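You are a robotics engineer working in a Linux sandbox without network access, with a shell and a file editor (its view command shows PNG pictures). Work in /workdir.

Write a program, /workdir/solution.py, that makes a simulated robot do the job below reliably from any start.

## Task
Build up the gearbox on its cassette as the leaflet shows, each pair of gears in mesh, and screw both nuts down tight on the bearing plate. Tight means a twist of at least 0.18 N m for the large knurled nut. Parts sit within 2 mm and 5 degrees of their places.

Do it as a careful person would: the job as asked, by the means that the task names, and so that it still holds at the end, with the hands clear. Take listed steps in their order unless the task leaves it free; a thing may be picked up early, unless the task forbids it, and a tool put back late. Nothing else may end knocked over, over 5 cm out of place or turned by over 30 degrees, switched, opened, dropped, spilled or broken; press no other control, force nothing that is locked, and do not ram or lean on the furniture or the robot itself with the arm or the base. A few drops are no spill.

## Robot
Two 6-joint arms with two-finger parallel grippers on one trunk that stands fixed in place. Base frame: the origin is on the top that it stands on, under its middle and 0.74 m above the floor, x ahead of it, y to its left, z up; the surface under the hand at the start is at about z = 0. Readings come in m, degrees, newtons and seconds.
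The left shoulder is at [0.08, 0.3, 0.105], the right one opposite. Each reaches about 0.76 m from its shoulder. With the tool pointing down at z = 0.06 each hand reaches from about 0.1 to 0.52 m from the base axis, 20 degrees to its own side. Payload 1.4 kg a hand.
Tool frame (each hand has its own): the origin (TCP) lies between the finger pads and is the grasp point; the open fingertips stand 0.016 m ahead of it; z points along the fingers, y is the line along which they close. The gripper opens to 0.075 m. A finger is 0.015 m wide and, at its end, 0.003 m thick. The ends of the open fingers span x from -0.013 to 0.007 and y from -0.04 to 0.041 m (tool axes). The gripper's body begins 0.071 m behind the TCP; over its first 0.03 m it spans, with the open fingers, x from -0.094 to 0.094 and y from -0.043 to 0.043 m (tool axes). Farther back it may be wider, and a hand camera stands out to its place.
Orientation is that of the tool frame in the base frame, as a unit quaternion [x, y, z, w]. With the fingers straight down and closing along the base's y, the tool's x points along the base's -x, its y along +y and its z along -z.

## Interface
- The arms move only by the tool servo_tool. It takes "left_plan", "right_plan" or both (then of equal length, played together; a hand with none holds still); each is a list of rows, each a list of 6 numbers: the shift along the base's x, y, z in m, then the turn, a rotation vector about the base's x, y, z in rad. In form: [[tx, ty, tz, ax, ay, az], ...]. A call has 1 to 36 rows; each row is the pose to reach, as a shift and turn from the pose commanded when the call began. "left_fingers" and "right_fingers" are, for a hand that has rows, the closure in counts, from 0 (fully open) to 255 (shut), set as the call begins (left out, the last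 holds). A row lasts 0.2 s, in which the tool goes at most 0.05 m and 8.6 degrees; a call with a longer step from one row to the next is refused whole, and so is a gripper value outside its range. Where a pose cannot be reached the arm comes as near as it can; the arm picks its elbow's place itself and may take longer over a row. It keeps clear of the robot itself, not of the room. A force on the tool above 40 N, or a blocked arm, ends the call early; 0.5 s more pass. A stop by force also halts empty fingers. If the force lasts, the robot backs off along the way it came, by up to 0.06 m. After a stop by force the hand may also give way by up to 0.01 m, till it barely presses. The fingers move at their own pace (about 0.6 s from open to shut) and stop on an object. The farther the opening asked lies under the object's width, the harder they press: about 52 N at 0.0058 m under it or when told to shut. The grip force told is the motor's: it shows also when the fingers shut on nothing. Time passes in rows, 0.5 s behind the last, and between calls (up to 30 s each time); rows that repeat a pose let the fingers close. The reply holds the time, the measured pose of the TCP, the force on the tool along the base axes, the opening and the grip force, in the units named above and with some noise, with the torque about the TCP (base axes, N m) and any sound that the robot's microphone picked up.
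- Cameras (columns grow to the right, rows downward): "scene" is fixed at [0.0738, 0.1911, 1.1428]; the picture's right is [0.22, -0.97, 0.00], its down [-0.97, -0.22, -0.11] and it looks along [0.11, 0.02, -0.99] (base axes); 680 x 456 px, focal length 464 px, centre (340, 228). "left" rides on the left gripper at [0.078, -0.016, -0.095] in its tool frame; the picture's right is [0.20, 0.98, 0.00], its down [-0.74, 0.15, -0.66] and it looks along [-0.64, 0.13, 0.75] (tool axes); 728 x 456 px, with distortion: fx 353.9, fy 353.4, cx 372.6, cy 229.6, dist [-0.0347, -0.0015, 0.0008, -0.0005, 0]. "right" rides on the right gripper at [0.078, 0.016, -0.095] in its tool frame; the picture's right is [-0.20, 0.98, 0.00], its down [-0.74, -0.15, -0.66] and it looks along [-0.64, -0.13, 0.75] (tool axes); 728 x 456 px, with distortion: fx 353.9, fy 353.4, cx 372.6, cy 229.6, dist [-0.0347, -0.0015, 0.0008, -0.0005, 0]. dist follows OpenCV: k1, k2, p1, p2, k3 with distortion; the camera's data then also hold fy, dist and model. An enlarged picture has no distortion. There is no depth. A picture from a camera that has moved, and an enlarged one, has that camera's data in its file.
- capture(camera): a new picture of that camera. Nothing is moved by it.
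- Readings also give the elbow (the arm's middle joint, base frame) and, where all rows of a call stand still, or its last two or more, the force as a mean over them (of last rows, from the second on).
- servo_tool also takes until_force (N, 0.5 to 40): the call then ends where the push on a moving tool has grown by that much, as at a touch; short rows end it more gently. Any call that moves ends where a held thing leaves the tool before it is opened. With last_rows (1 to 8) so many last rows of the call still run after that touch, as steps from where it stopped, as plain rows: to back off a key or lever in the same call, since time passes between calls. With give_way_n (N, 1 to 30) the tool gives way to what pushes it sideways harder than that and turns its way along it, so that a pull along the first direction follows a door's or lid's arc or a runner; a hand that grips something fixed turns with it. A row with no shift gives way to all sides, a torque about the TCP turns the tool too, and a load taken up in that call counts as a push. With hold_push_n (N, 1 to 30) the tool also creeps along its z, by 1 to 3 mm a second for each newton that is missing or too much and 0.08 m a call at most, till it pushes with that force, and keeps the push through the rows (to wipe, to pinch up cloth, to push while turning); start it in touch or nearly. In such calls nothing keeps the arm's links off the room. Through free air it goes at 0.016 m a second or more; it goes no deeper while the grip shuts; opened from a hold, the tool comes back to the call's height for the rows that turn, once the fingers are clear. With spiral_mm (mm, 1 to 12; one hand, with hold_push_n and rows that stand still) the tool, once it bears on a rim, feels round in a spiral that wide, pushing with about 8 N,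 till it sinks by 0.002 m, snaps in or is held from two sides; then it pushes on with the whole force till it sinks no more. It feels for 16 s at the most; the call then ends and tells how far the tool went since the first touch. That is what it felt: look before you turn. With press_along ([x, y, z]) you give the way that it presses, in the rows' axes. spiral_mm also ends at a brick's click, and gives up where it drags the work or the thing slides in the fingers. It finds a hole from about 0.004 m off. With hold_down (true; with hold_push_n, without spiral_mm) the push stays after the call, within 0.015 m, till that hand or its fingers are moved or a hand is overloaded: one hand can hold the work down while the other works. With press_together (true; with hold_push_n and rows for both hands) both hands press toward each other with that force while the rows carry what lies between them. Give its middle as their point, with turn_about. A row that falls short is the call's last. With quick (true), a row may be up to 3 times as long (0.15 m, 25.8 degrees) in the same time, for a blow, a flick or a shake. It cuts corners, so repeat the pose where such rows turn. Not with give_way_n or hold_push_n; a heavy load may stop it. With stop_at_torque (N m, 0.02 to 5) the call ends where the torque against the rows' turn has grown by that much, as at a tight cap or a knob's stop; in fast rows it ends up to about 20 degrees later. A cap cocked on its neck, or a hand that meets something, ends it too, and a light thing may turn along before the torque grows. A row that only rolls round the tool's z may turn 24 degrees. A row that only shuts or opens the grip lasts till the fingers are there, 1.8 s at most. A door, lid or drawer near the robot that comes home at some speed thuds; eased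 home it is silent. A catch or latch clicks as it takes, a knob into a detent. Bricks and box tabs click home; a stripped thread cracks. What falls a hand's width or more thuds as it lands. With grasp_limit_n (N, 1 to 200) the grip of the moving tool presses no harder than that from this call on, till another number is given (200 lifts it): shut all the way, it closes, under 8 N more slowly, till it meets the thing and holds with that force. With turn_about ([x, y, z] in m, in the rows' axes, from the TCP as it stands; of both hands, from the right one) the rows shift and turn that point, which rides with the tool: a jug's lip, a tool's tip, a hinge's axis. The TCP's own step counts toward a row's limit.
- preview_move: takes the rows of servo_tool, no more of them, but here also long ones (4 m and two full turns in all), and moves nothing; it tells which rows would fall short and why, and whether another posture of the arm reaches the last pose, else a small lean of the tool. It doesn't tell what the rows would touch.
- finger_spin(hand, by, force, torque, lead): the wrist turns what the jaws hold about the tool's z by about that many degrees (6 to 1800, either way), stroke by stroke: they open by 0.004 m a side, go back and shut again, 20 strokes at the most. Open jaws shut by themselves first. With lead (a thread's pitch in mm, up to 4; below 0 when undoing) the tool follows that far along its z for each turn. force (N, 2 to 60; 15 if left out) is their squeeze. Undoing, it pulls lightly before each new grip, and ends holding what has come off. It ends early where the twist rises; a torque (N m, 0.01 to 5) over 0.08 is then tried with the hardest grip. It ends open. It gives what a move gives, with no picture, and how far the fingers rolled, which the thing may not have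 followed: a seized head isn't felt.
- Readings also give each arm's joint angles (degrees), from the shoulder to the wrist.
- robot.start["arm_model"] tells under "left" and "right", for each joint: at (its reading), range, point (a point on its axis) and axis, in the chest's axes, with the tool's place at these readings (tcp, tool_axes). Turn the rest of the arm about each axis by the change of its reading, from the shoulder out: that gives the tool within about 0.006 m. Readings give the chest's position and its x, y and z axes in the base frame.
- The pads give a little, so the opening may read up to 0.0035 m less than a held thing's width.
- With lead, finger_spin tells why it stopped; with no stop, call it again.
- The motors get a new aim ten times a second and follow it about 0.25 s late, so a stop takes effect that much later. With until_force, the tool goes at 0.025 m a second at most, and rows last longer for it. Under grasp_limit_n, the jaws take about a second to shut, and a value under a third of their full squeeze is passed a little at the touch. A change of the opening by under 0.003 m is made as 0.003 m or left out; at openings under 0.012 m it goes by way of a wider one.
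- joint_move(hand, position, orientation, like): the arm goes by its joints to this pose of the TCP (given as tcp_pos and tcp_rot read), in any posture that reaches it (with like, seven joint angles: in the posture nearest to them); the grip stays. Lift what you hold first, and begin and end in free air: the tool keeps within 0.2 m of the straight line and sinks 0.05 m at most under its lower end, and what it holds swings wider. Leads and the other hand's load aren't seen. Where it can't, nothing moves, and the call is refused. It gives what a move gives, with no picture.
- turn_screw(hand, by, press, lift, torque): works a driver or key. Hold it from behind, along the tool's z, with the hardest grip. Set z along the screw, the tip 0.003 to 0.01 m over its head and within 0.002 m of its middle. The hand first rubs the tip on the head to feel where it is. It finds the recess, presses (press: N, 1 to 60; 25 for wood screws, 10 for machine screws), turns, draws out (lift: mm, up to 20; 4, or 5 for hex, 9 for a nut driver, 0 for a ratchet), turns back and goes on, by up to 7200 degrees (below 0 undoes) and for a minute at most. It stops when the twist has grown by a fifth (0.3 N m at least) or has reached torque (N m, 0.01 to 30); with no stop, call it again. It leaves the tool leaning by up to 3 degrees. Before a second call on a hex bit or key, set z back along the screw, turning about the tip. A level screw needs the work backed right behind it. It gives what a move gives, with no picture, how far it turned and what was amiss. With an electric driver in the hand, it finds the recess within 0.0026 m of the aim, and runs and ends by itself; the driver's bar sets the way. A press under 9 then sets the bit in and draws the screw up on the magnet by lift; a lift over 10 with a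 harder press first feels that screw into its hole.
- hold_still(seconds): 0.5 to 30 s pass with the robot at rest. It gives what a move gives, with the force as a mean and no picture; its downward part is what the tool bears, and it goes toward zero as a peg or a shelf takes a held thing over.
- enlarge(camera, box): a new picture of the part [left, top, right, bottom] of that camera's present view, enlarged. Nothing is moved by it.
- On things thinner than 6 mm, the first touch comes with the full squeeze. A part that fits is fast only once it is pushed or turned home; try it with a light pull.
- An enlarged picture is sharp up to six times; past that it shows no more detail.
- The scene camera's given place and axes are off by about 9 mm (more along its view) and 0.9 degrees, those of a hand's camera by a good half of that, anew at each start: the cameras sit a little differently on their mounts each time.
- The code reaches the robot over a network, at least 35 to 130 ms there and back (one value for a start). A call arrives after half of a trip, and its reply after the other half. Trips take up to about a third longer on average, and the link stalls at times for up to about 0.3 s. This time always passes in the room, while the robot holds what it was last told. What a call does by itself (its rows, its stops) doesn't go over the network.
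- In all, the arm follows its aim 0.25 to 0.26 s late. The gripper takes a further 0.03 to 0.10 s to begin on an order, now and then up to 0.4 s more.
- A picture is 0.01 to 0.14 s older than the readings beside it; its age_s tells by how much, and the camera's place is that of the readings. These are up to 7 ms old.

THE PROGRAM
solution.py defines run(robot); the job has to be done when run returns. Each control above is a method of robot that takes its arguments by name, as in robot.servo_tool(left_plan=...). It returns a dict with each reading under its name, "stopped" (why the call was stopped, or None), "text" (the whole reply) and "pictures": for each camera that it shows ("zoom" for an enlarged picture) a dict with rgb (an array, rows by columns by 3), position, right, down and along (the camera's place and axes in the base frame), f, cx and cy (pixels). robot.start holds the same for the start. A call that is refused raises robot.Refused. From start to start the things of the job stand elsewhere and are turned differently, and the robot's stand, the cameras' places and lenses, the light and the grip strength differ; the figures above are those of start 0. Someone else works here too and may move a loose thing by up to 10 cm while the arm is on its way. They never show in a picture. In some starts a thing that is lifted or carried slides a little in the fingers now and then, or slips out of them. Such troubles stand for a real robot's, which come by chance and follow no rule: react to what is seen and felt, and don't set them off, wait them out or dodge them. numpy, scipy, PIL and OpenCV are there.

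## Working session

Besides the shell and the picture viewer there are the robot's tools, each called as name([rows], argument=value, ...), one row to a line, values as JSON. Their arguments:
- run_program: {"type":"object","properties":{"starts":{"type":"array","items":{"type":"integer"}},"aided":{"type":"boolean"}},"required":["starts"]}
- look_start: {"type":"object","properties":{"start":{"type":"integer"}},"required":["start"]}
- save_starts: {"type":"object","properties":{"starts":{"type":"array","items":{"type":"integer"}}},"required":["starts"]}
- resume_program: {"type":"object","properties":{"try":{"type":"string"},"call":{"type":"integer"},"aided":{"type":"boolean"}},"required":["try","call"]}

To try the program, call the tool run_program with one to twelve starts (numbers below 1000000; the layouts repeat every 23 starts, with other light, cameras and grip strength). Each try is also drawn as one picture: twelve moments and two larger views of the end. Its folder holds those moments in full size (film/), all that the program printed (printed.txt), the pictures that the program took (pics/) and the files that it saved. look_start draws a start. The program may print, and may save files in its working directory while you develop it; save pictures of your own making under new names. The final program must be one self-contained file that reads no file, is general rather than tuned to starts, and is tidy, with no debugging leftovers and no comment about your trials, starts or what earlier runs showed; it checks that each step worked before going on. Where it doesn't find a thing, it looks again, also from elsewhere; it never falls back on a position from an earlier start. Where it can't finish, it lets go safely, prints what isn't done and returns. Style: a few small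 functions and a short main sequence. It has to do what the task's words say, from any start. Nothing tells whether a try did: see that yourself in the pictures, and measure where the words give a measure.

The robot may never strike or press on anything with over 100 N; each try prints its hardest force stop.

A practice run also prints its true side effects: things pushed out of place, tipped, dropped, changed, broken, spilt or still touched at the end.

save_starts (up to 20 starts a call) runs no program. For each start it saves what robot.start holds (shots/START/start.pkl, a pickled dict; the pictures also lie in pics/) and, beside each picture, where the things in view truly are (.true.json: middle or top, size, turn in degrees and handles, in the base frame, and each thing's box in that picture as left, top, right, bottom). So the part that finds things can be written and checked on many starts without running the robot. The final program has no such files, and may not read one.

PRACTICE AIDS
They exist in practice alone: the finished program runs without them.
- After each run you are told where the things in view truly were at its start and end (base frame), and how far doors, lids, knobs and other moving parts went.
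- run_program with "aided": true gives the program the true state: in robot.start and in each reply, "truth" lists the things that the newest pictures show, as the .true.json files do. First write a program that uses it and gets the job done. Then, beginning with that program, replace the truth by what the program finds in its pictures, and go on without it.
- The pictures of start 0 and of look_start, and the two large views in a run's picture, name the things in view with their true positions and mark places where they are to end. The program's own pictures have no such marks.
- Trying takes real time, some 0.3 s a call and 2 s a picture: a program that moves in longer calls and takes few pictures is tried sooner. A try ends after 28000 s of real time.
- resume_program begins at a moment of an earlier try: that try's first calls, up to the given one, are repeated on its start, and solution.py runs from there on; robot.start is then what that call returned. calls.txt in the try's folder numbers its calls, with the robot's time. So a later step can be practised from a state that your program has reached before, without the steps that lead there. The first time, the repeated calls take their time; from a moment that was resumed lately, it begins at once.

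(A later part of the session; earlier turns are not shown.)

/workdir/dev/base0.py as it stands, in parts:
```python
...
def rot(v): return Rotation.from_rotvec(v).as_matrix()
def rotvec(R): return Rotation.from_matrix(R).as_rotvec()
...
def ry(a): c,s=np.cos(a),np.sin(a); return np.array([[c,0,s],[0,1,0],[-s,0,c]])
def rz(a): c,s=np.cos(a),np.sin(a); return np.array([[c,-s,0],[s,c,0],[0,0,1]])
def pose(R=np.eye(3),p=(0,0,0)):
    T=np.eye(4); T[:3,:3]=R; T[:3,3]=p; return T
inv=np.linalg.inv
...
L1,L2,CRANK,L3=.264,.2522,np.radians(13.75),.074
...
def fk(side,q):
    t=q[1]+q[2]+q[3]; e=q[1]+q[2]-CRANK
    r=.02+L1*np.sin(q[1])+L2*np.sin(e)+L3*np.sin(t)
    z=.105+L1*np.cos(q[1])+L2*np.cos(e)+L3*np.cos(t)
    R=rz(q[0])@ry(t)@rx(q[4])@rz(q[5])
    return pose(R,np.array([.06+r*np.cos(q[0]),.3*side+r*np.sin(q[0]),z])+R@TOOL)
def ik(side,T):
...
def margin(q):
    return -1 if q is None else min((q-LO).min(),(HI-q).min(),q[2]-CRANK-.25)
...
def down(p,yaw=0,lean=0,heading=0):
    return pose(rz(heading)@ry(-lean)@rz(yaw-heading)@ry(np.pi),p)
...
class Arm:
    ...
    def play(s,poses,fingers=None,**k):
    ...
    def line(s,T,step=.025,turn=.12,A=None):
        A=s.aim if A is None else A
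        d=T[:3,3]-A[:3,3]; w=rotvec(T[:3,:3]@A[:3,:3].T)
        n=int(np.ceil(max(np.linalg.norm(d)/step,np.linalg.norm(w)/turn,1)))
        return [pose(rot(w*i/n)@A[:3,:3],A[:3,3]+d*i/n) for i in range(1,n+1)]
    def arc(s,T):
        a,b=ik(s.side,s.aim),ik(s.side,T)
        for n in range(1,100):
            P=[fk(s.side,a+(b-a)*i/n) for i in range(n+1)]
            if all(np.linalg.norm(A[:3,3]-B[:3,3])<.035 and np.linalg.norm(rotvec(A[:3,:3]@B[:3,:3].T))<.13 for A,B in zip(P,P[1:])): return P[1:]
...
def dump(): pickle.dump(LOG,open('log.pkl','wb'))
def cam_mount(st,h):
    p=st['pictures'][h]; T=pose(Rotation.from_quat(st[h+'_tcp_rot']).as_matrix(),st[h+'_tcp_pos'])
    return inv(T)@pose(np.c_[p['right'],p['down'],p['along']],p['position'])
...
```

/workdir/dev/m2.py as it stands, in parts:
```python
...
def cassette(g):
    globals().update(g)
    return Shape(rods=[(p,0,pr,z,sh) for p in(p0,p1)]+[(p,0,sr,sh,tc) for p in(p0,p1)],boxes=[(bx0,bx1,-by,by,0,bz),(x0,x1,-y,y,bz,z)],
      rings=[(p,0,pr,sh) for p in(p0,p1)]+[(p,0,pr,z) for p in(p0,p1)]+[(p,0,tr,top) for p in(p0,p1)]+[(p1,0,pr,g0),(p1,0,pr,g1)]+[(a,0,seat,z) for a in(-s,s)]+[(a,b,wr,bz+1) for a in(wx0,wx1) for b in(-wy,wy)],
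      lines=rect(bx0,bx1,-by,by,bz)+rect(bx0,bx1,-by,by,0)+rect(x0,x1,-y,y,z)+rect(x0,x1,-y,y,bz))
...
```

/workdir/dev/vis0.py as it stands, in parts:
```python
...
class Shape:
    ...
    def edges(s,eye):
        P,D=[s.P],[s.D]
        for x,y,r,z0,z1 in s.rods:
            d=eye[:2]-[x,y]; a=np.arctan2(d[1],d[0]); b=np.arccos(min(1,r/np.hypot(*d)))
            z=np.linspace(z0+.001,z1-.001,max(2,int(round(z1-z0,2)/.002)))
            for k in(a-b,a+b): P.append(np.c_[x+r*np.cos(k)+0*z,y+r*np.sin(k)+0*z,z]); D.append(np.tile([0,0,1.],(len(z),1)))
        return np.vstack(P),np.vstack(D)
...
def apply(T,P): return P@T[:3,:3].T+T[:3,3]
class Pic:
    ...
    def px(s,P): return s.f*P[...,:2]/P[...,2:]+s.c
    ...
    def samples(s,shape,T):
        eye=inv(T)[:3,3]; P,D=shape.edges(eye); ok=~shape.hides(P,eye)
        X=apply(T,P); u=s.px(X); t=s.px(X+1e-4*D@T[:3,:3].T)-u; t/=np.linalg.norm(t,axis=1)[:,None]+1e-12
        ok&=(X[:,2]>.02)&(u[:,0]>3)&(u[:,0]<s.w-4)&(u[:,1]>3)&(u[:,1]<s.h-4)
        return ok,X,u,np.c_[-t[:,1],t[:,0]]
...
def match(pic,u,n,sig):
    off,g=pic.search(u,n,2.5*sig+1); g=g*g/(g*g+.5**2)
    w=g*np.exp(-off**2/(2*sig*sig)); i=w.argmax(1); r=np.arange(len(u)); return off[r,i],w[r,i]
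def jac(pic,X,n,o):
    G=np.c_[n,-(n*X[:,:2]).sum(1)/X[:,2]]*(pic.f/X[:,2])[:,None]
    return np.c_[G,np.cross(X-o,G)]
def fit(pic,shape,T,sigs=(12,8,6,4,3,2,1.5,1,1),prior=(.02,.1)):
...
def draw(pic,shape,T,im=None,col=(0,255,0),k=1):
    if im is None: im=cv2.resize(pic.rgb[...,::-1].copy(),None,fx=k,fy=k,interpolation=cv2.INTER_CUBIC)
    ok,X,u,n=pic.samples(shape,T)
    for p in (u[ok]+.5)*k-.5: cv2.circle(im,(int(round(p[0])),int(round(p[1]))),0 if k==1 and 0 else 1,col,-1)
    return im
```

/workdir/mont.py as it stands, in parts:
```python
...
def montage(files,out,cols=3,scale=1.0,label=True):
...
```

View /workdir/view/a.png

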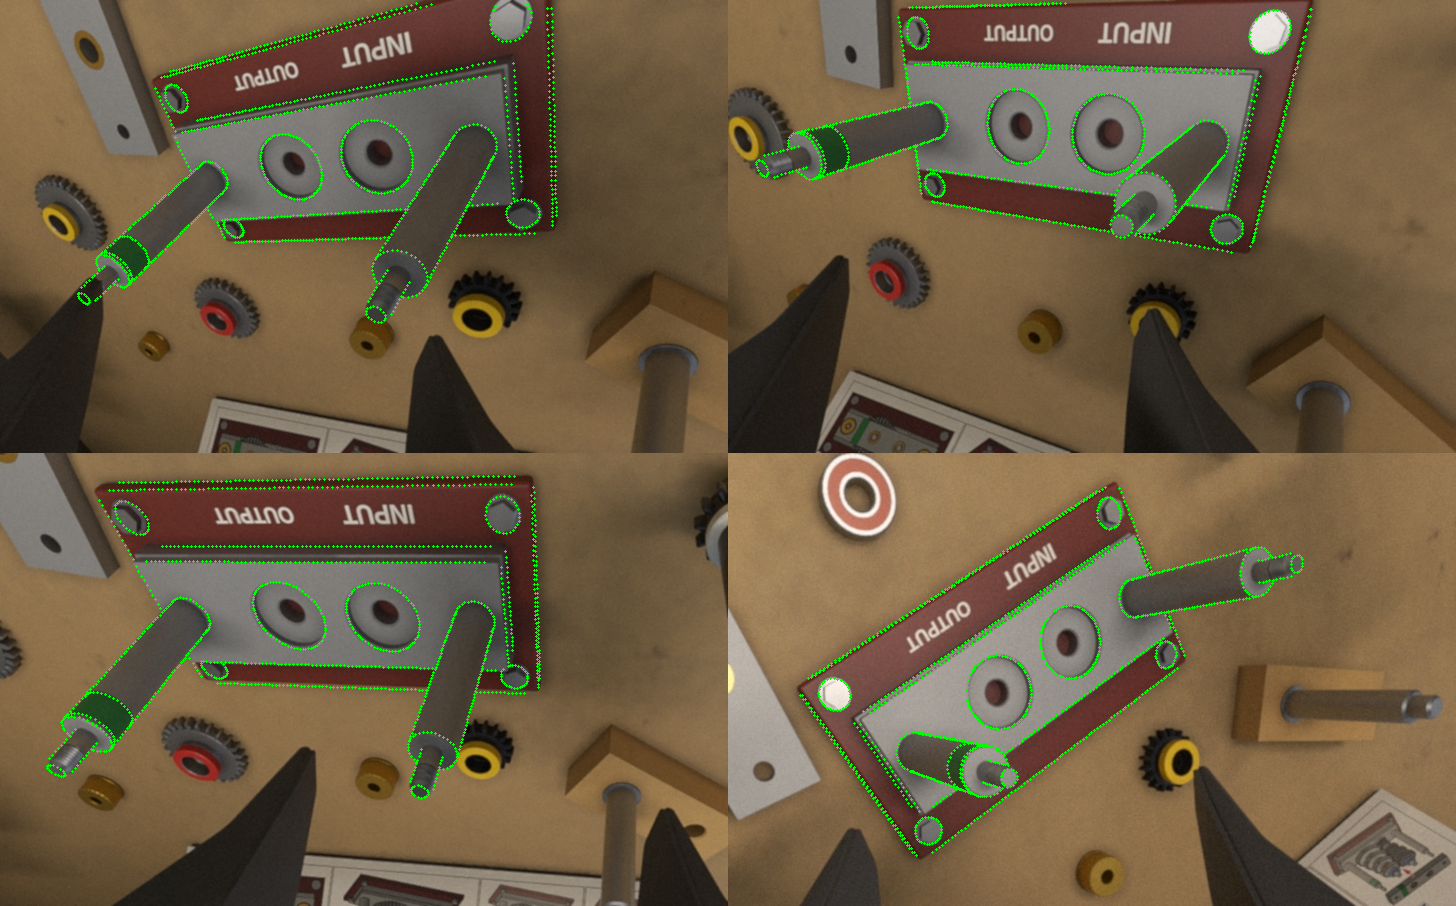

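```bash
cd /workdir/dev; cat > bundle.py <<'E'
from vis0 import *
def bundle(make,G,pics,Ts,fixed,sigs=(2,1.5,1,1,1),verbose=True):
    G=dict(G); Ts=list(Ts); keys=[k for k in G if k not in fixed]
    for sig in sigs:
        S=make(G); Sd=[make({**G,k:G[k]+.002}) for k in keys]
        A=np.eye(len(keys))*20; b=np.zeros(len(keys)); sc=[]
        for i,pic in enumerate(pics):
            Ts[i],H,s=fit(pic,S,Ts[i],(sig,)); sc.append(s); T=Ts[i]
            ok,X,u,n=pic.samples(S,T); r,w=match(pic,u[ok],n[ok],sig); J=jac(pic,X[ok],n[ok],T[:3,3]); eye=inv(T)[:3,3]
            K=[]
            for s2 in Sd:
                P=s2.edges(eye)[0]
                K.append(((pic.px(apply(T,P))-u)*n).sum(1)[ok]/.002 if len(P)==len(u) else 0*r)
            K=np.array(K).T; Hi=inv(J.T@(J*w[:,None])+np.eye(6)*1e-3); B=K.T@(J*w[:,None])
            A+=K.T@(K*w[:,None])-B@Hi@B.T; b+=K.T@(w*r)-B@Hi@(J.T@(w*r))
        d=np.linalg.solve(A,b)
        for k,x in zip(keys,d): G[k]+=x
        if verbose: print(sig,round(np.mean(sc),3),np.abs(d).max().round(2))
    print({k:round(float(v),2) for k,v in G.items()})
    return G,Ts
E
cat > m3.py <<'E'
from bundle import *
from m2 import cassette,G
import sys; sys.path.append('..'); from mont import montage
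L=pickle.load(open('../runs/009_start7/log.pkl','rb')); Ts=pickle.load(open('Ts.pkl','rb'))
I=[i for i in range(36) if i not in(26,32,35)]
pics=[Pic(L[i]['pic']) for i in I]
G,Ts=bundle(cassette,G,pics,[Ts[i] for i in I],('s','z'),sigs=(3,3,2,2,2,1.5,1.5,1.5,1,1,1,1,1,1))
pickle.dump((G,I,Ts),open('Ts2.pkl','wb'))
S=cassette(G); montage([draw(pics[i],S,Ts[i],k=2) for i in(15,27)],'../view/a.png',1)
E
time python3 m3.py
```

```text
3 0.823 1.92
3 0.84 0.42
2 0.802 0.19
2 0.803 0.18
2 0.804 0.09
1.5 0.768 0.11
1.5 0.769 0.06
1.5 0.769 0.06
1 0.697 0.19
1 0.702 0.2
1 0.704 0.21
1 0.705 0.15
1 0.706 0.09
1 0.706 0.05
{'bx0': -91.74, 'bx1': 99.87, 'by': 49.59, 'bz': 6.67, 'x0': -79.12, 'x1': 87.27, 'y': 26.16, 'z': 22.0, 'zl': 17.0, 'p0': -66.06, 'p1': 74.35, 'pr': 8.9, 'sh': 105.27, 'sr': 3.86, 'top': 125.68, 'tr': 2.92, 'seat': 17.2, 'hole': 7.0, 'fz': 16.0, 'g0': 89.77, 'g1': 105.19, 's': 23.0, 'wr': 7.22, 'wx0': -80.16, 'wx1': 88.3, 'wy': 39.08, 'tc': 126.0}
real	0m10.071s
user	0m9.975s
sys	0m0.198s
```

View /workdir/view/a.png

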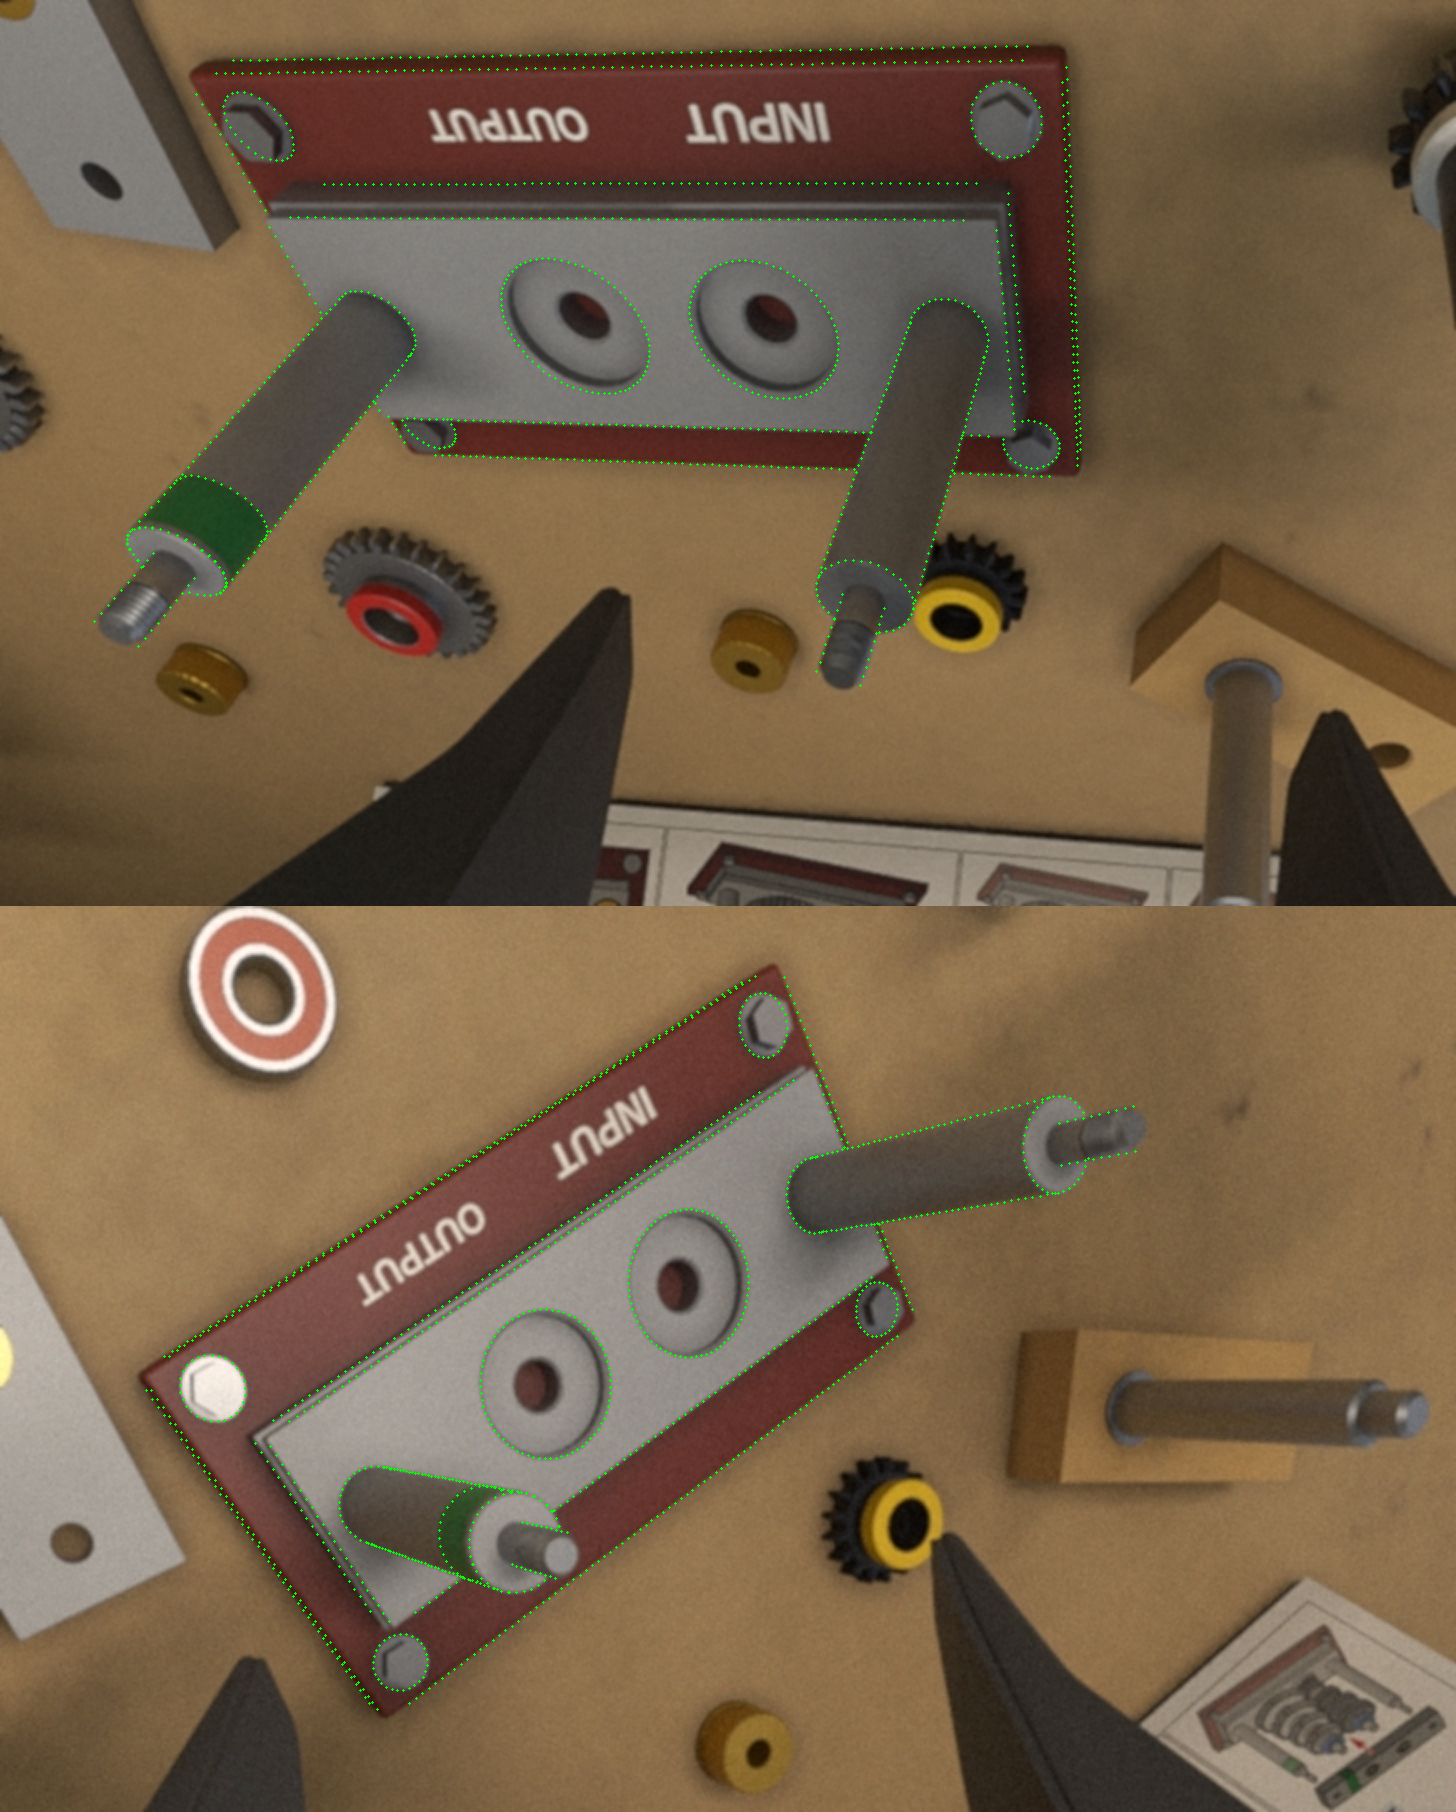

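```bash
cd /workdir/dev; cat > m4.py <<'E'
from vis0 import *
from scipy.optimize import least_squares
np.set_printoptions(precision=2,suppress=True,linewidth=170)
L=pickle.load(open('../runs/009_start7/log.pkl','rb')); G,I,Ts=pickle.load(open('Ts2.pkl','rb'))
D=[(L[i],T) for i,T in zip(I,Ts) if L[i]['hand']=='left']
Ms=[inv(l['T'])@Pic(l['pic']).C for l,T in D]; M=pose(Rotation.from_matrix([m[:3,:3] for m in Ms]).mean().as_matrix(),np.mean([m[:3,3] for m in Ms],0))
print(M*1e3,np.std([m[:3,3] for m in Ms],0)*1e3)
Q=[ik(1,Pic(l['pic']).C@inv(M)) for l,T in D]
print(np.degrees(np.std([q-l['q'] for q,(l,T) in zip(Q,D)],0)))
def jacz(q,pt):
    z=(fk(1,q)@pt)[2]; return np.array([((fk(1,q+1e-5*e)@pt)[2]-z)/1e-5 for e in np.eye(6)])
def torque(q):
    e=q[1]+q[2]-CRANK
    t=jacz(q,[-.04,0,-.11,1])*1.3
    a=-L1*np.sin(q[1]); b=-L2*np.sin(e)
    t[1]+=a*(1.5*.5+1.0+.4)+b*(.5+.4); t[2]+=b*(.5+.4)
    return -9.8*t
Tq=[torque(q) for q in Q]; print(np.mean(Tq,0),np.std(Tq,0))
def res(x,use):
    x=x*use; out=[]
    K=pose(rz(-np.pi/2+x[2]),[.31+x[0],.1+x[1],0])
    for q,tq,(l,T) in zip(Q,Tq,D):
        C=pose(rot(x[24:27]),x[21:24])@fk(1,q+x[3:9]+x[9:15]*tq+x[27:33]*(q-np.mean(Q,0)))@M@pose(rot(x[18:21]),x[15:18])
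        E=inv(K)@C@T; out.append(np.r_[E[:3,3]*1e3+1e3*(E[:3,:3]-np.eye(3))@[0,0,.06],np.degrees(rotvec(E[:3,:3]))*3])
    return np.array(out)
sig=np.r_[1,1,1,[.04]*6,[.01]*6,[.005]*3,[.01]*3,[.003]*3,[.01]*3,[.02]*6]
for name,idx in [('off',range(9)),('off+cam',[*range(9),*range(15,21)]),('off+sag+cam',range(21)),('+base',range(27)),('+gain',[*range(21),*range(27,33)]),('all',range(33))]:
    use=np.zeros(33); use[list(idx)]=1
    r=least_squares(lambda x:np.r_[res(x,use).ravel()/.5,x/sig],np.zeros(33),x_scale=sig)
    x=r.x; e=res(x,use); print(name,np.sqrt((e**2).mean(0))/[1,1,1,3,3,3]); print('  K',x[:2]*1e3,np.degrees(x[2]),'off',np.degrees(x[3:9]),'sag',np.degrees(x[9:15]),'cam',x[15:18]*1e3,np.degrees(x[18:21]),'\n  base',x[21:24]*1e3,np.degrees(x[24:27]),'gain',x[27:]*100)
    if name=='off+sag+cam': e1=e
print(e1/[1,1,1,3,3,3])
E
time python3 m4.py
```

```text
[[ 202.94 -738.23 -643.3    77.5 ]
 [ 979.19  152.31  134.11  -16.19]
 [  -1.02 -657.13  753.78  -92.81]
 [   0.      0.      0.   1000.  ]] [0.52 0.57 0.2 ]
[0.11 0.08 0.12 0.08 0.06 0.11]
[ 0.    5.13  5.58  0.33 -0.1   0.01] [0.   2.04 0.17 0.22 0.15 0.01]
off [2.73 2.57 1.4  0.4  0.31 0.17]
  K [-4.7  10.82] -1.1196219674953953 off [ 0.   -0.35  2.26  0.01 -2.07  2.54] sag [0. 0. 0. 0. 0. 0.] cam [0. 0. 0.] [0. 0. 0.] 
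  base [0. 0. 0.] [0. 0. 0.] gain [0. 0. 0. 0. 0. 0.]
off+cam [0.8  0.7  0.76 0.23 0.24 0.17]
  K [-2.24 12.39] 0.12967396220334038 off [-0.   -0.05  0.31  1.73 -2.24  1.32] sag [ 0.  0. -0. -0.  0. -0.] cam [ 4.94 -2.95  7.2 ] [-0.16 -0.21 -0.26] 
  base [0. 0. 0.] [0. 0. 0.] gain [0. 0. 0. 0. 0. 0.]
off+sag+cam [0.76 0.61 0.53 0.15 0.21 0.16]
  K [-3.28 13.44] 0.3938996667055006 off [-0.   -1.07 -1.54  1.36 -2.34  1.06] sag [ 0.    0.12  0.46  0.15 -0.37  0.42] cam [ 4.85 -1.98  6.16] [-0.17 -0.18 -0.25] 
  base [0. 0. 0.] [0. 0. 0.] gain [0. 0. 0. 0. 0. 0.]
+base [0.61 0.43 0.51 0.11 0.12 0.15]
  K [-6.9  12.27] 0.31040560188159205 off [-0.2  -0.08 -2.15  2.17 -2.01  0.91] sag [0.   0.1  0.43 0.07 0.36 0.39] cam [ 5.2  -2.39  6.94] [-0.17 -0.2  -0.3 ] 
  base [ 0.   -0.   -3.54] [-0.09 -1.02 -0.  ] gain [0. 0. 0. 0. 0. 0.]
+gain [0.71 0.53 0.42 0.14 0.19 0.14]
  K [-2.89 13.56] 0.4400726863733028 off [-0.   -0.67 -3.2   0.71 -2.29  1.02] sag [0.   0.04 0.85 0.39 0.39 0.19] cam [ 4.79 -0.44  4.45] [-0.15 -0.17 -0.25] 
  base [0. 0. 0.] [-0. -0.  0.] gain [-0.37  0.59 -0.65  1.84  1.28 -0.11]
all [0.61 0.44 0.46 0.1  0.11 0.11]
  K [-5.55 12.43] 0.4570654166029971 off [-0.08  0.5  -2.79  1.34 -2.01  0.89] sag [ 0.   -0.01  0.66  0.35  0.49  0.17] cam [ 5.14 -1.74  6.16] [-0.17 -0.2  -0.3 ] 
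  base [ 0.   -0.   -1.44] [-0.08 -0.97 -0.  ] gain [-0.51  1.39 -0.21  1.51  0.27 -0.08]
[[ 1.28 -0.86 -0.44 -0.21 -0.04 -0.29]
 [ 0.64 -0.78 -0.69  0.04 -0.01  0.01]
 [ 0.15 -0.17 -0.47  0.13 -0.03 -0.11]
 [ 1.09  0.33  0.22 -0.12 -0.52 -0.13]
 [-0.48  0.58 -0.01  0.13 -0.12  0.21]
 [-0.48  1.13  0.07 -0.08 -0.13 -0.12]
 [-1.48  0.85  0.76 -0.19 -0.38  0.31]
 [-1.68  0.05  0.8  -0.01  0.12  0.06]
 [-0.08 -0.47  0.36 -0.13 -0.16  0.02]
 [ 0.56  0.24  0.25 -0.14 -0.22 -0.14]
 [-0.19 -0.3  -1.08 -0.31  0.45  0.23]
 [ 0.51 -1.21  0.45 -0.08  0.08 -0.06]
 [-0.79 -1.07 -0.53 -0.31  0.14  0.12]
 [ 0.2  -0.26  0.56 -0.09 -0.15 -0.12]
 [-0.66  0.6   1.1  -0.06  0.06  0.19]
 [ 0.23 -0.14 -0.6   0.06  0.16  0.04]
 [ 0.91  0.26 -0.12 -0.23 -0.32 -0.36]
 [ 1.07 -0.03 -0.15 -0.1  -0.21 -0.04]
 [-1.2   0.28 -0.27  0.15 -0.02  0.07]
 [ 0.66 -0.8   0.54 -0.12 -0.04 -0.06]
 [-0.18 -0.33 -0.9  -0.13  0.18  0.09]
 [-0.07  0.7   0.25 -0.07  0.   -0.1 ]
 [-0.43  0.31  0.26 -0.21 -0.04  0.17]
 [ 0.43 -0.07 -0.19 -0.21 -0.26 -0.09]
 [-0.21  1.03  0.28  0.   -0.19  0.21]
 [ 0.19  0.14  0.06 -0.1  -0.1  -0.12]]
real	0m4.226s
user	0m4.270s
sys	0m0.136s
```

```bash
cd /workdir/dev
cat > t3.py <<'E'
def run(robot):
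    sc=robot.start['pictures']['scene']; a=Arm(robot,'left'); pics=[]
    def zoom(X,h):
        d=np.array(X)-sc['position']; z=d@sc['along']; u=np.array([sc['cx']+sc['f']*(d@sc['right'])/z,sc['cy']+sc['f']*(d@sc['down'])/z]); s=max(38,sc['f']*h/z/2)
        b=[u[0]-s*1.49,u[1]-s,u[0]+s*1.49,u[1]+s]; b=[max(0,b[0]),max(0,b[1]),min(680,b[2]),min(456,b[3])]
        p=robot.enlarge(camera='scene',box=[int(x) for x in b])['pictures']['zoom']; pics.append((p,a.T.copy(),a.width))
    a.play(a.line(down([.38,.295,.17],0,.2)))
    for want in ('y','x','z'):
        best=None
        for X in [np.array([x,y,z]) for x in np.arange(.25,.5,.02) for y in np.arange(.3,.6,.03) for z in np.arange(.14,.27,.02)]:
            v=sc['position']-X; v/=np.linalg.norm(v); dn=np.array([0,0,-1.]); dn-=v*(dn@v); dn/=np.linalg.norm(dn); o=np.cross(v,dn)
            for ang in np.arange(-.9,.9,.1):
                d2=rot(v*ang)@dn; o=np.cross(v,d2)
                for R in {'y':[np.c_[o,v,d2]],'x':[np.c_[v,-o,d2],np.c_[-v,o,d2]],'z':[np.c_[d2,o,v],np.c_[-d2,-o,v]]}[want]:
                    T=pose(R,X); m=margin(ik(1,T))
                    if m>.05 and (X[2]>.19 or X[1]>.45) and (best is None or -abs(ang)-abs(X[0]-.36)>best[0]): best=-abs(ang)-abs(X[0]-.36),T
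        if best is None: print('no',want); continue
        T=best[1]; P=a.arc(T); print(want,T[:3,3],min(p[2,3] for p in P))
        for f in (0,167):
            a.play(P+[T]*4 if f==0 else [T]*5,f); zoom((a.T@[-.01,0,-.045,1])[:3],.17)
    pickle.dump(pics,open('log.pkl','wb'))
E
cat base0.py t3.py > ../solution.py
```

```text
(no output)
```

run_program(starts=[38], aided=true)

```text
start 38: the program ran to its end; ended at 15 s after 9 calls; force stops 0; side effects: none; picture: runs/010_start38/film.png
truly, at the start (base frame, m): ball bearing middle [0.166, 0.152, 0.005], turned 46.0 degrees; ball bearing middle [0.259, 0.512, 0.005], turned 12.0 degrees; input shaft middle [0.238, 0.294, 0.054], turned 143.0 degrees; output shaft middle [0.469, 0.323, 0.059], turned -99.0 degrees; white banded output gear middle [0.46, 0.234, 0.01], turned 159.0 degrees; yellow banded output gear middle [0.291, -0.212, 0.01], turned 142.0 degrees; yellow banded input gear middle [0.316, 0.315, 0.01], turned 168.0 degrees; red banded output gear middle [0.173, -0.144, 0.01], turned 91.0 degrees; red banded input gear middle [0.508, 0.484, 0.01], turned 147.0 degrees; blue banded output gear middle [0.248, 0.0, 0.01], turned -102.0 degrees; blue banded input gear middle [0.441, 0.087, 0.01], turned 4.0 degrees; bearing plate middle [0.396, -0.016, 0.006], turned 171.0 degrees; large knurled nut middle [0.481, -0.129, 0.008], turned -105.0 degrees; large knurled nut middle [0.359, -0.119, 0.008], turned -10.0 degrees; shaft block middle [0.473, 0.35, 0.012], turned -99.0 degrees; gearbox leaflet middle [0.631, 0.158, 0.133], turned -90.0 degrees
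truly, at the end (base frame, m): ball bearing middle [0.166, 0.152, 0.005], turned 46.0 degrees; ball bearing middle [0.259, 0.512, 0.005], turned 12.0 degrees; input shaft middle [0.238, 0.294, 0.054], turned 143.0 degrees; output shaft middle [0.469, 0.323, 0.059], turned -99.0 degrees; white banded output gear middle [0.46, 0.234, 0.01], turned 159.0 degrees; yellow banded output gear middle [0.291, -0.212, 0.01], turned 142.0 degrees; yellow banded input gear middle [0.316, 0.315, 0.01], turned 168.0 degrees; red banded output gear middle [0.173, -0.144, 0.01], turned 91.0 degrees; red banded input gear middle [0.508, 0.484, 0.01], turned 147.0 degrees; blue banded output gear middle [0.248, 0.0, 0.01], turned -102.0 degrees; blue banded input gear middle [0.441, 0.087, 0.01], turned 4.0 degrees; bearing plate middle [0.396, -0.016, 0.006], turned 171.0 degrees; large knurled nut middle [0.481, -0.129, 0.008], turned -105.0 degrees; large knurled nut middle [0.359, -0.119, 0.008], turned -10.0 degrees; blue relay middle [0.294, 0.608, 0.022], turned -90.0 degrees; ignition module middle [0.377, 0.648, 0.031], turned -90.0 degrees
y [0.35 0.48 0.14] 0.13999999999999996
x [0.35 0.48 0.14] 0.14000000000000004
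no z
```

```bash
cd /workdir/dev; cat > m5.py <<'E'
from vis0 import *
import sys,glob; sys.path.append('..'); from mont import montage
L=pickle.load(open(sorted(glob.glob('../runs/*'))[-1]+'/log.pkl','rb')); ims=[]
for p,T,w in L:
    pic=Pic(p); im=(255*(pic.rgb[...,::-1]/255.)**.55).astype(np.uint8); A=inv(pic.C)@T; ax=np.abs(A[2,:3]).argmax(); o=[i for i in range(3) if i!=ax]
    for i in range(-12,12):
        for j in range(-12,12):
            P=np.zeros(3); P[o]=i*.01,j*.01; u=pic.px(apply(A,P)); cv2.circle(im,tuple(int(x) for x in u),3 if i==j==0 else 1,(0,0,255) if i%5==0 and j%5==0 else (0,255,0),-1)
    cv2.putText(im,f'w={w} ax={ax}',(5,15),0,.5,(0,255,255)); ims.append(im)
montage(ims,'../view/a.png',2,1.3)
E
python3 m5.py
```

```text
(no output)
```

View /workdir/view/a.png

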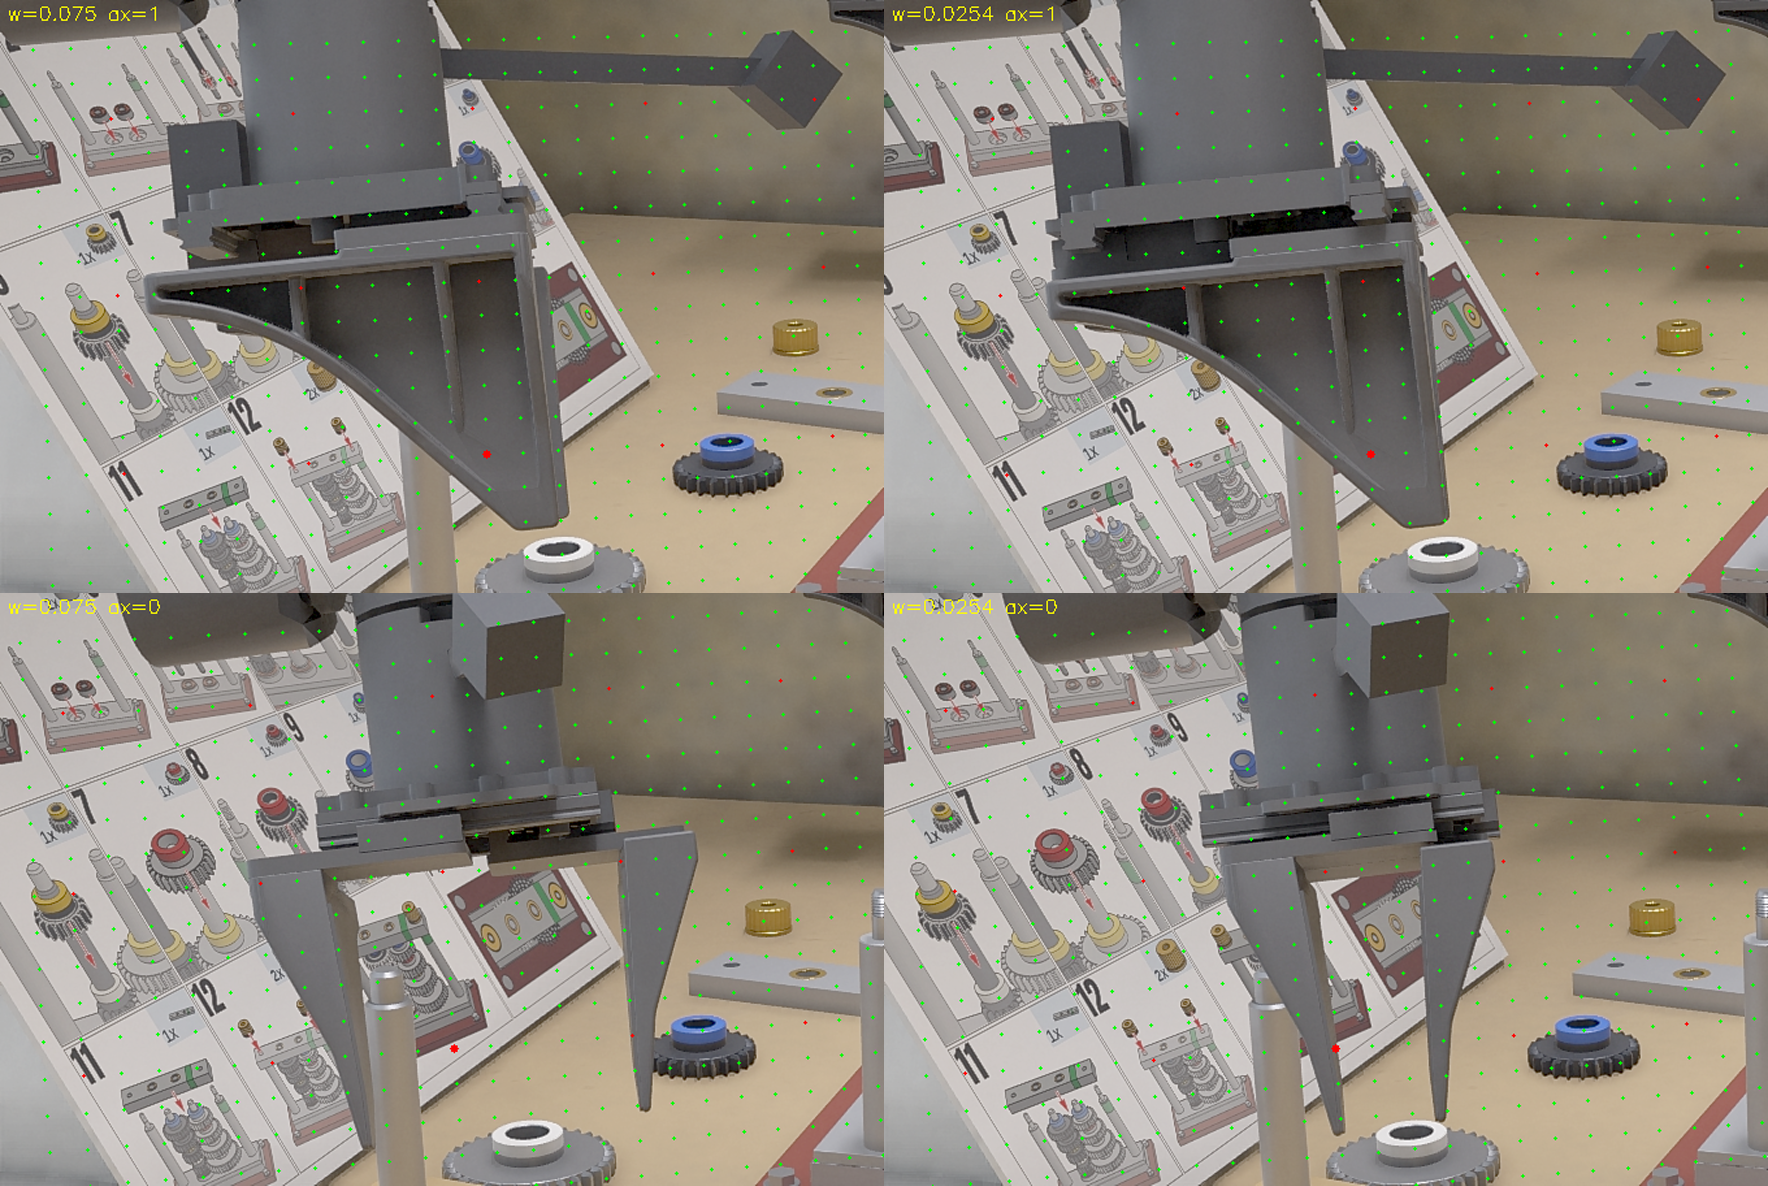

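```bash
cd /workdir/dev
cat > m6.py <<'E'
from vis0 import *
np.set_printoptions(precision=2,suppress=True,linewidth=170)
st=pickle.load(open('../shots/0/start.pkl','rb')); M=cam_mount(st,'left')
for s in range(0,40,4):
    z=pickle.load(open(f'../shots/{s}/start.pkl','rb')); m=cam_mount(z,'left'); print(m[:3,3]*1e3,m[:3,2],z['pictures']['left']['f'],z['pictures']['left']['rgb'].shape,cam_mount(z,'right')[:3,3]*1e3)
ray=M[:3,:3]@np.array([0,(170-229)/329,1]); ray/=np.linalg.norm(ray)
for tiltout in (0,.15,.3):
 for h in (.35,.4,.45,.5):
  for r in (.15,.22,.3):
    out=[]
    for sp in np.radians(np.arange(-180,180,5)):
        R0=Rotation.align_vectors([[0,0,-1]],[ray])[0].as_matrix(); R=ry(-tiltout)@rz(sp)@R0
        T=pose(R,np.array([.06+r,.3,h])-R@M[:3,3]); q=ik(1,T)
        if margin(q)>.05: out.append((margin(q),q,T))
    if out: m,q,T=max(out,key=lambda o:o[0]); print(tiltout,h,r,len(out),round(m,2),np.degrees(q).round(),T[:3,3])
import collections
lay=pickle.load(open('../layouts.pkl','rb')); X=[]
for s,th in lay.items():
    ref=[t['centre'] for k,t in th.items() if k[0]=='blue relay']
    P=np.array([t['centre'][:2] for k,t in th.items() if not any(w in k[0] for w in('relay','leaflet','ignition'))]); print(s,P.min(0),P.max(0),ref[:1],end=' ;')
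E
python3 m6.py
```

```text
[ 78.83 -16.4  -93.47] [-0.64  0.13  0.75] 353.9 (456, 728, 3) [ 77.87  14.98 -94.67]
[ 76.82 -16.9  -93.55] [-0.64  0.13  0.75] 353.9 (456, 728, 3) [ 76.78  16.07 -94.4 ]
[ 77.23 -17.23 -92.95] [-0.64  0.13  0.75] 353.9 (456, 728, 3) [ 76.25  16.07 -94.46]
[ 78.34 -15.66 -92.45] [-0.64  0.13  0.75] 353.9 (456, 728, 3) [ 78.68  15.02 -94.61]
[ 78.35 -15.29 -93.44] [-0.64  0.13  0.75] 353.9 (456, 728, 3) [ 79.    15.91 -94.45]
[ 76.75 -15.65 -93.46] [-0.64  0.13  0.75] 353.9 (456, 728, 3) [ 77.43  17.17 -94.67]
[ 77.8  -14.8  -92.95] [-0.64  0.13  0.75] 353.9 (456, 728, 3) [ 79.43  17.06 -94.55]
[ 78.63 -16.75 -93.09] [-0.64  0.13  0.75] 353.9 (456, 728, 3) [ 77.99  14.92 -94.69]
[ 78.6  -16.55 -93.5 ] [-0.64  0.13  0.75] 353.9 (456, 728, 3) [ 77.27  15.46 -94.8 ]
[ 78.75 -16.09 -93.61] [-0.64  0.13  0.75] 353.9 (456, 728, 3) [ 78.25  15.46 -94.68]
0 0.35 0.22 1 0.06 [  37.  -35.  116.   84.   27. -108.] [0.26 0.31 0.23]
0 0.35 0.3 5 0.18 [  27.  -13.  103.   77.   29. -103.] [0.34 0.31 0.23]
0.15 0.35 0.22 8 0.22 [  39.  -35.  120.   76.   34. -103.] [0.28 0.31 0.23]
0.15 0.35 0.3 11 0.34 [ 28. -12. 106.  69.  34. -97.] [0.36 0.32 0.23]
0.15 0.4 0.22 1 0.09 [  37.  -34.  108.   83.   32. -111.] [0.28 0.31 0.28]
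0.15 0.4 0.3 5 0.2 [  27.  -12.   95.   77.   32. -104.] [0.36 0.31 0.28]
0.15 0.45 0.3 1 0.05 [  26.  -11.   82.   85.   31. -111.] [0.36 0.31 0.33]
0.3 0.35 0.15 1 0.06 [  59.  -61.  131.   84.   42. -112.] [0.23 0.3  0.23]
0.3 0.35 0.22 16 0.34 [ 40. -30. 121.  68.  41. -92.] [0.3  0.31 0.23]
0.3 0.35 0.3 17 0.44 [ 28. -10. 108.  60.  38. -93.] [0.38 0.32 0.23]
0.3 0.4 0.22 8 0.21 [ 39. -30. 110.  76.  40. -99.] [0.3  0.31 0.28]
0.3 0.4 0.3 11 0.32 [  27.  -12.   98.   67.   37. -100.] [0.38 0.32 0.28]
0.3 0.45 0.22 2 0.09 [  37.  -29.   98.   83.   39. -107.] [0.3  0.31 0.33]
0.3 0.45 0.3 5 0.2 [  27.  -11.   87.   75.   36. -107.] [0.38 0.31 0.33]
0.3 0.5 0.3 1 0.08 [  25.   -8.   72.   83.   34. -114.] [0.38 0.31 0.38]
0 [ 0.16 -0.15] [0.55 0.52] [[0.294, 0.608, 0.022]] ;1 [ 0.17 -0.05] [0.47 0.49] [] ;2 [ 0.14 -0.15] [0.48 0.5 ] [[0.294, 0.608, 0.022]] ;3 [ 0.15 -0.21] [0.54 0.5 ] [[0.294, 0.608, 0.022]] ;4 [ 0.11 -0.23] [0.45 0.35] [[0.244, 0.558, 0.022]] ;5 [ 0.13 -0.21] [0.45 0.46] [[0.294, 0.558, 0.022]] ;6 [ 0.14 -0.14] [0.48 0.46] [[0.294, 0.608, 0.022]] ;7 [ 0.19 -0.27] [0.47 0.49] [] ;8 [ 0.2  -0.17] [0.5  0.53] [] ;9 [ 0.14 -0.17] [0.5  0.47] [[0.294, 0.608, 0.022]] ;10 [ 0.1  -0.19] [0.47 0.49] [] ;11 [ 0.12 -0.19] [0.48 0.55] [[0.294, 0.608, 0.022]] ;12 [ 0.12 -0.18] [0.47 0.53] [] ;13 [ 0.12 -0.73] [ 0.42 -0.01] [] ;14 [ 0.16 -0.2 ] [0.49 0.5 ] [[0.294, 0.608, 0.022]] ;15 [ 0.17 -0.21] [0.51 0.51] [[0.294, 0.608, 0.022]] ;16 [ 0.01 -0.68] [0.4  0.09] [] ;17 [ 0.09 -0.24] [0.41 0.43] [] ;18 [ 0.13 -0.55] [0.49 0.12] [] ;19 [ 0.1  -0.22] [0.48 0.47] [] ;20 [ 0.15 -0.28] [0.45 0.5 ] [] ;21 [ 0.13 -0.62] [0.47 0.09] [] ;22 [ 0.15 -0.2 ] [0.48 0.47] [[0.294, 0.608, 0.022]] ;
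```

```bash
cd /workdir/dev; for v in "ik(1,l['T'])" "l['q']"; do sed "s/^Q=.*/Q=[$v for l,T in D]/; s/^for name,idx in .*/for name,idx in [('off+sag+cam',range(21)),('+base',range(27))]:/" m4.py > m4b.py; python3 m4b.py | grep -E "^(off|\+base)"; done; python3 - <<'E'
from vis0 import *
np.set_printoptions(precision=2,suppress=True,linewidth=170)
L=pickle.load(open('../runs/009_start7/log.pkl','rb'))
for l in L[:8]:
    M=inv(l['T'])@Pic(l['pic']).C; M2=inv(fk(1,l['q']))@Pic(l['pic']).C
    if l is L[0]: M0=M
    print(M[:3,3]*1e3,np.degrees(rotvec(M[:3,:3]@M0[:3,:3].T)),M2[:3,3]*1e3,np.degrees(rotvec(M2[:3,:3]@M0[:3,:3].T)))
E
```

```text
off+sag+cam [0.73 0.69 0.53 0.18 0.22 0.16]
+base [0.54 0.41 0.46 0.13 0.13 0.15]
off+sag+cam [0.75 0.76 0.58 0.18 0.23 0.16]
+base [0.55 0.46 0.54 0.13 0.12 0.13]
[ 77.27 -16.08 -92.93] [ 0.  0. -0.] [ 76.84 -15.99 -92.98] [-0.07 -0.06 -0.04]
[ 77.32 -15.57 -92.92] [-0.16  0.   -0.12] [ 77.11 -15.45 -92.77] [-0.08  0.03 -0.05]
[ 77.51 -15.89 -92.67] [-0.04  0.1  -0.09] [ 77.55 -16.03 -92.49] [-0.06  0.13 -0.06]
[ 77.44 -15.3  -92.74] [ 0.04  0.12 -0.08] [ 77.21 -15.25 -92.74] [ 0.01  0.14 -0.05]
[ 77.66 -15.92 -92.88] [-0.07  0.01 -0.09] [ 77.41 -15.81 -92.74] [-0.01  0.08 -0.16]
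[ 76.93 -15.85 -92.91] [-0.02  0.16 -0.01] [ 76.78 -16.1  -93.02] [ 0.01  0.1  -0.08]
[ 78.07 -16.03 -92.55] [-0.01 -0.19 -0.06] [ 78.06 -16.07 -92.61] [ 0.03 -0.11 -0.  ]
[ 77.71 -16.02 -92.8 ] [ 0.01  0.16 -0.14] [ 77.41 -15.56 -92.54] [ 0.06  0.12 -0.01]
```

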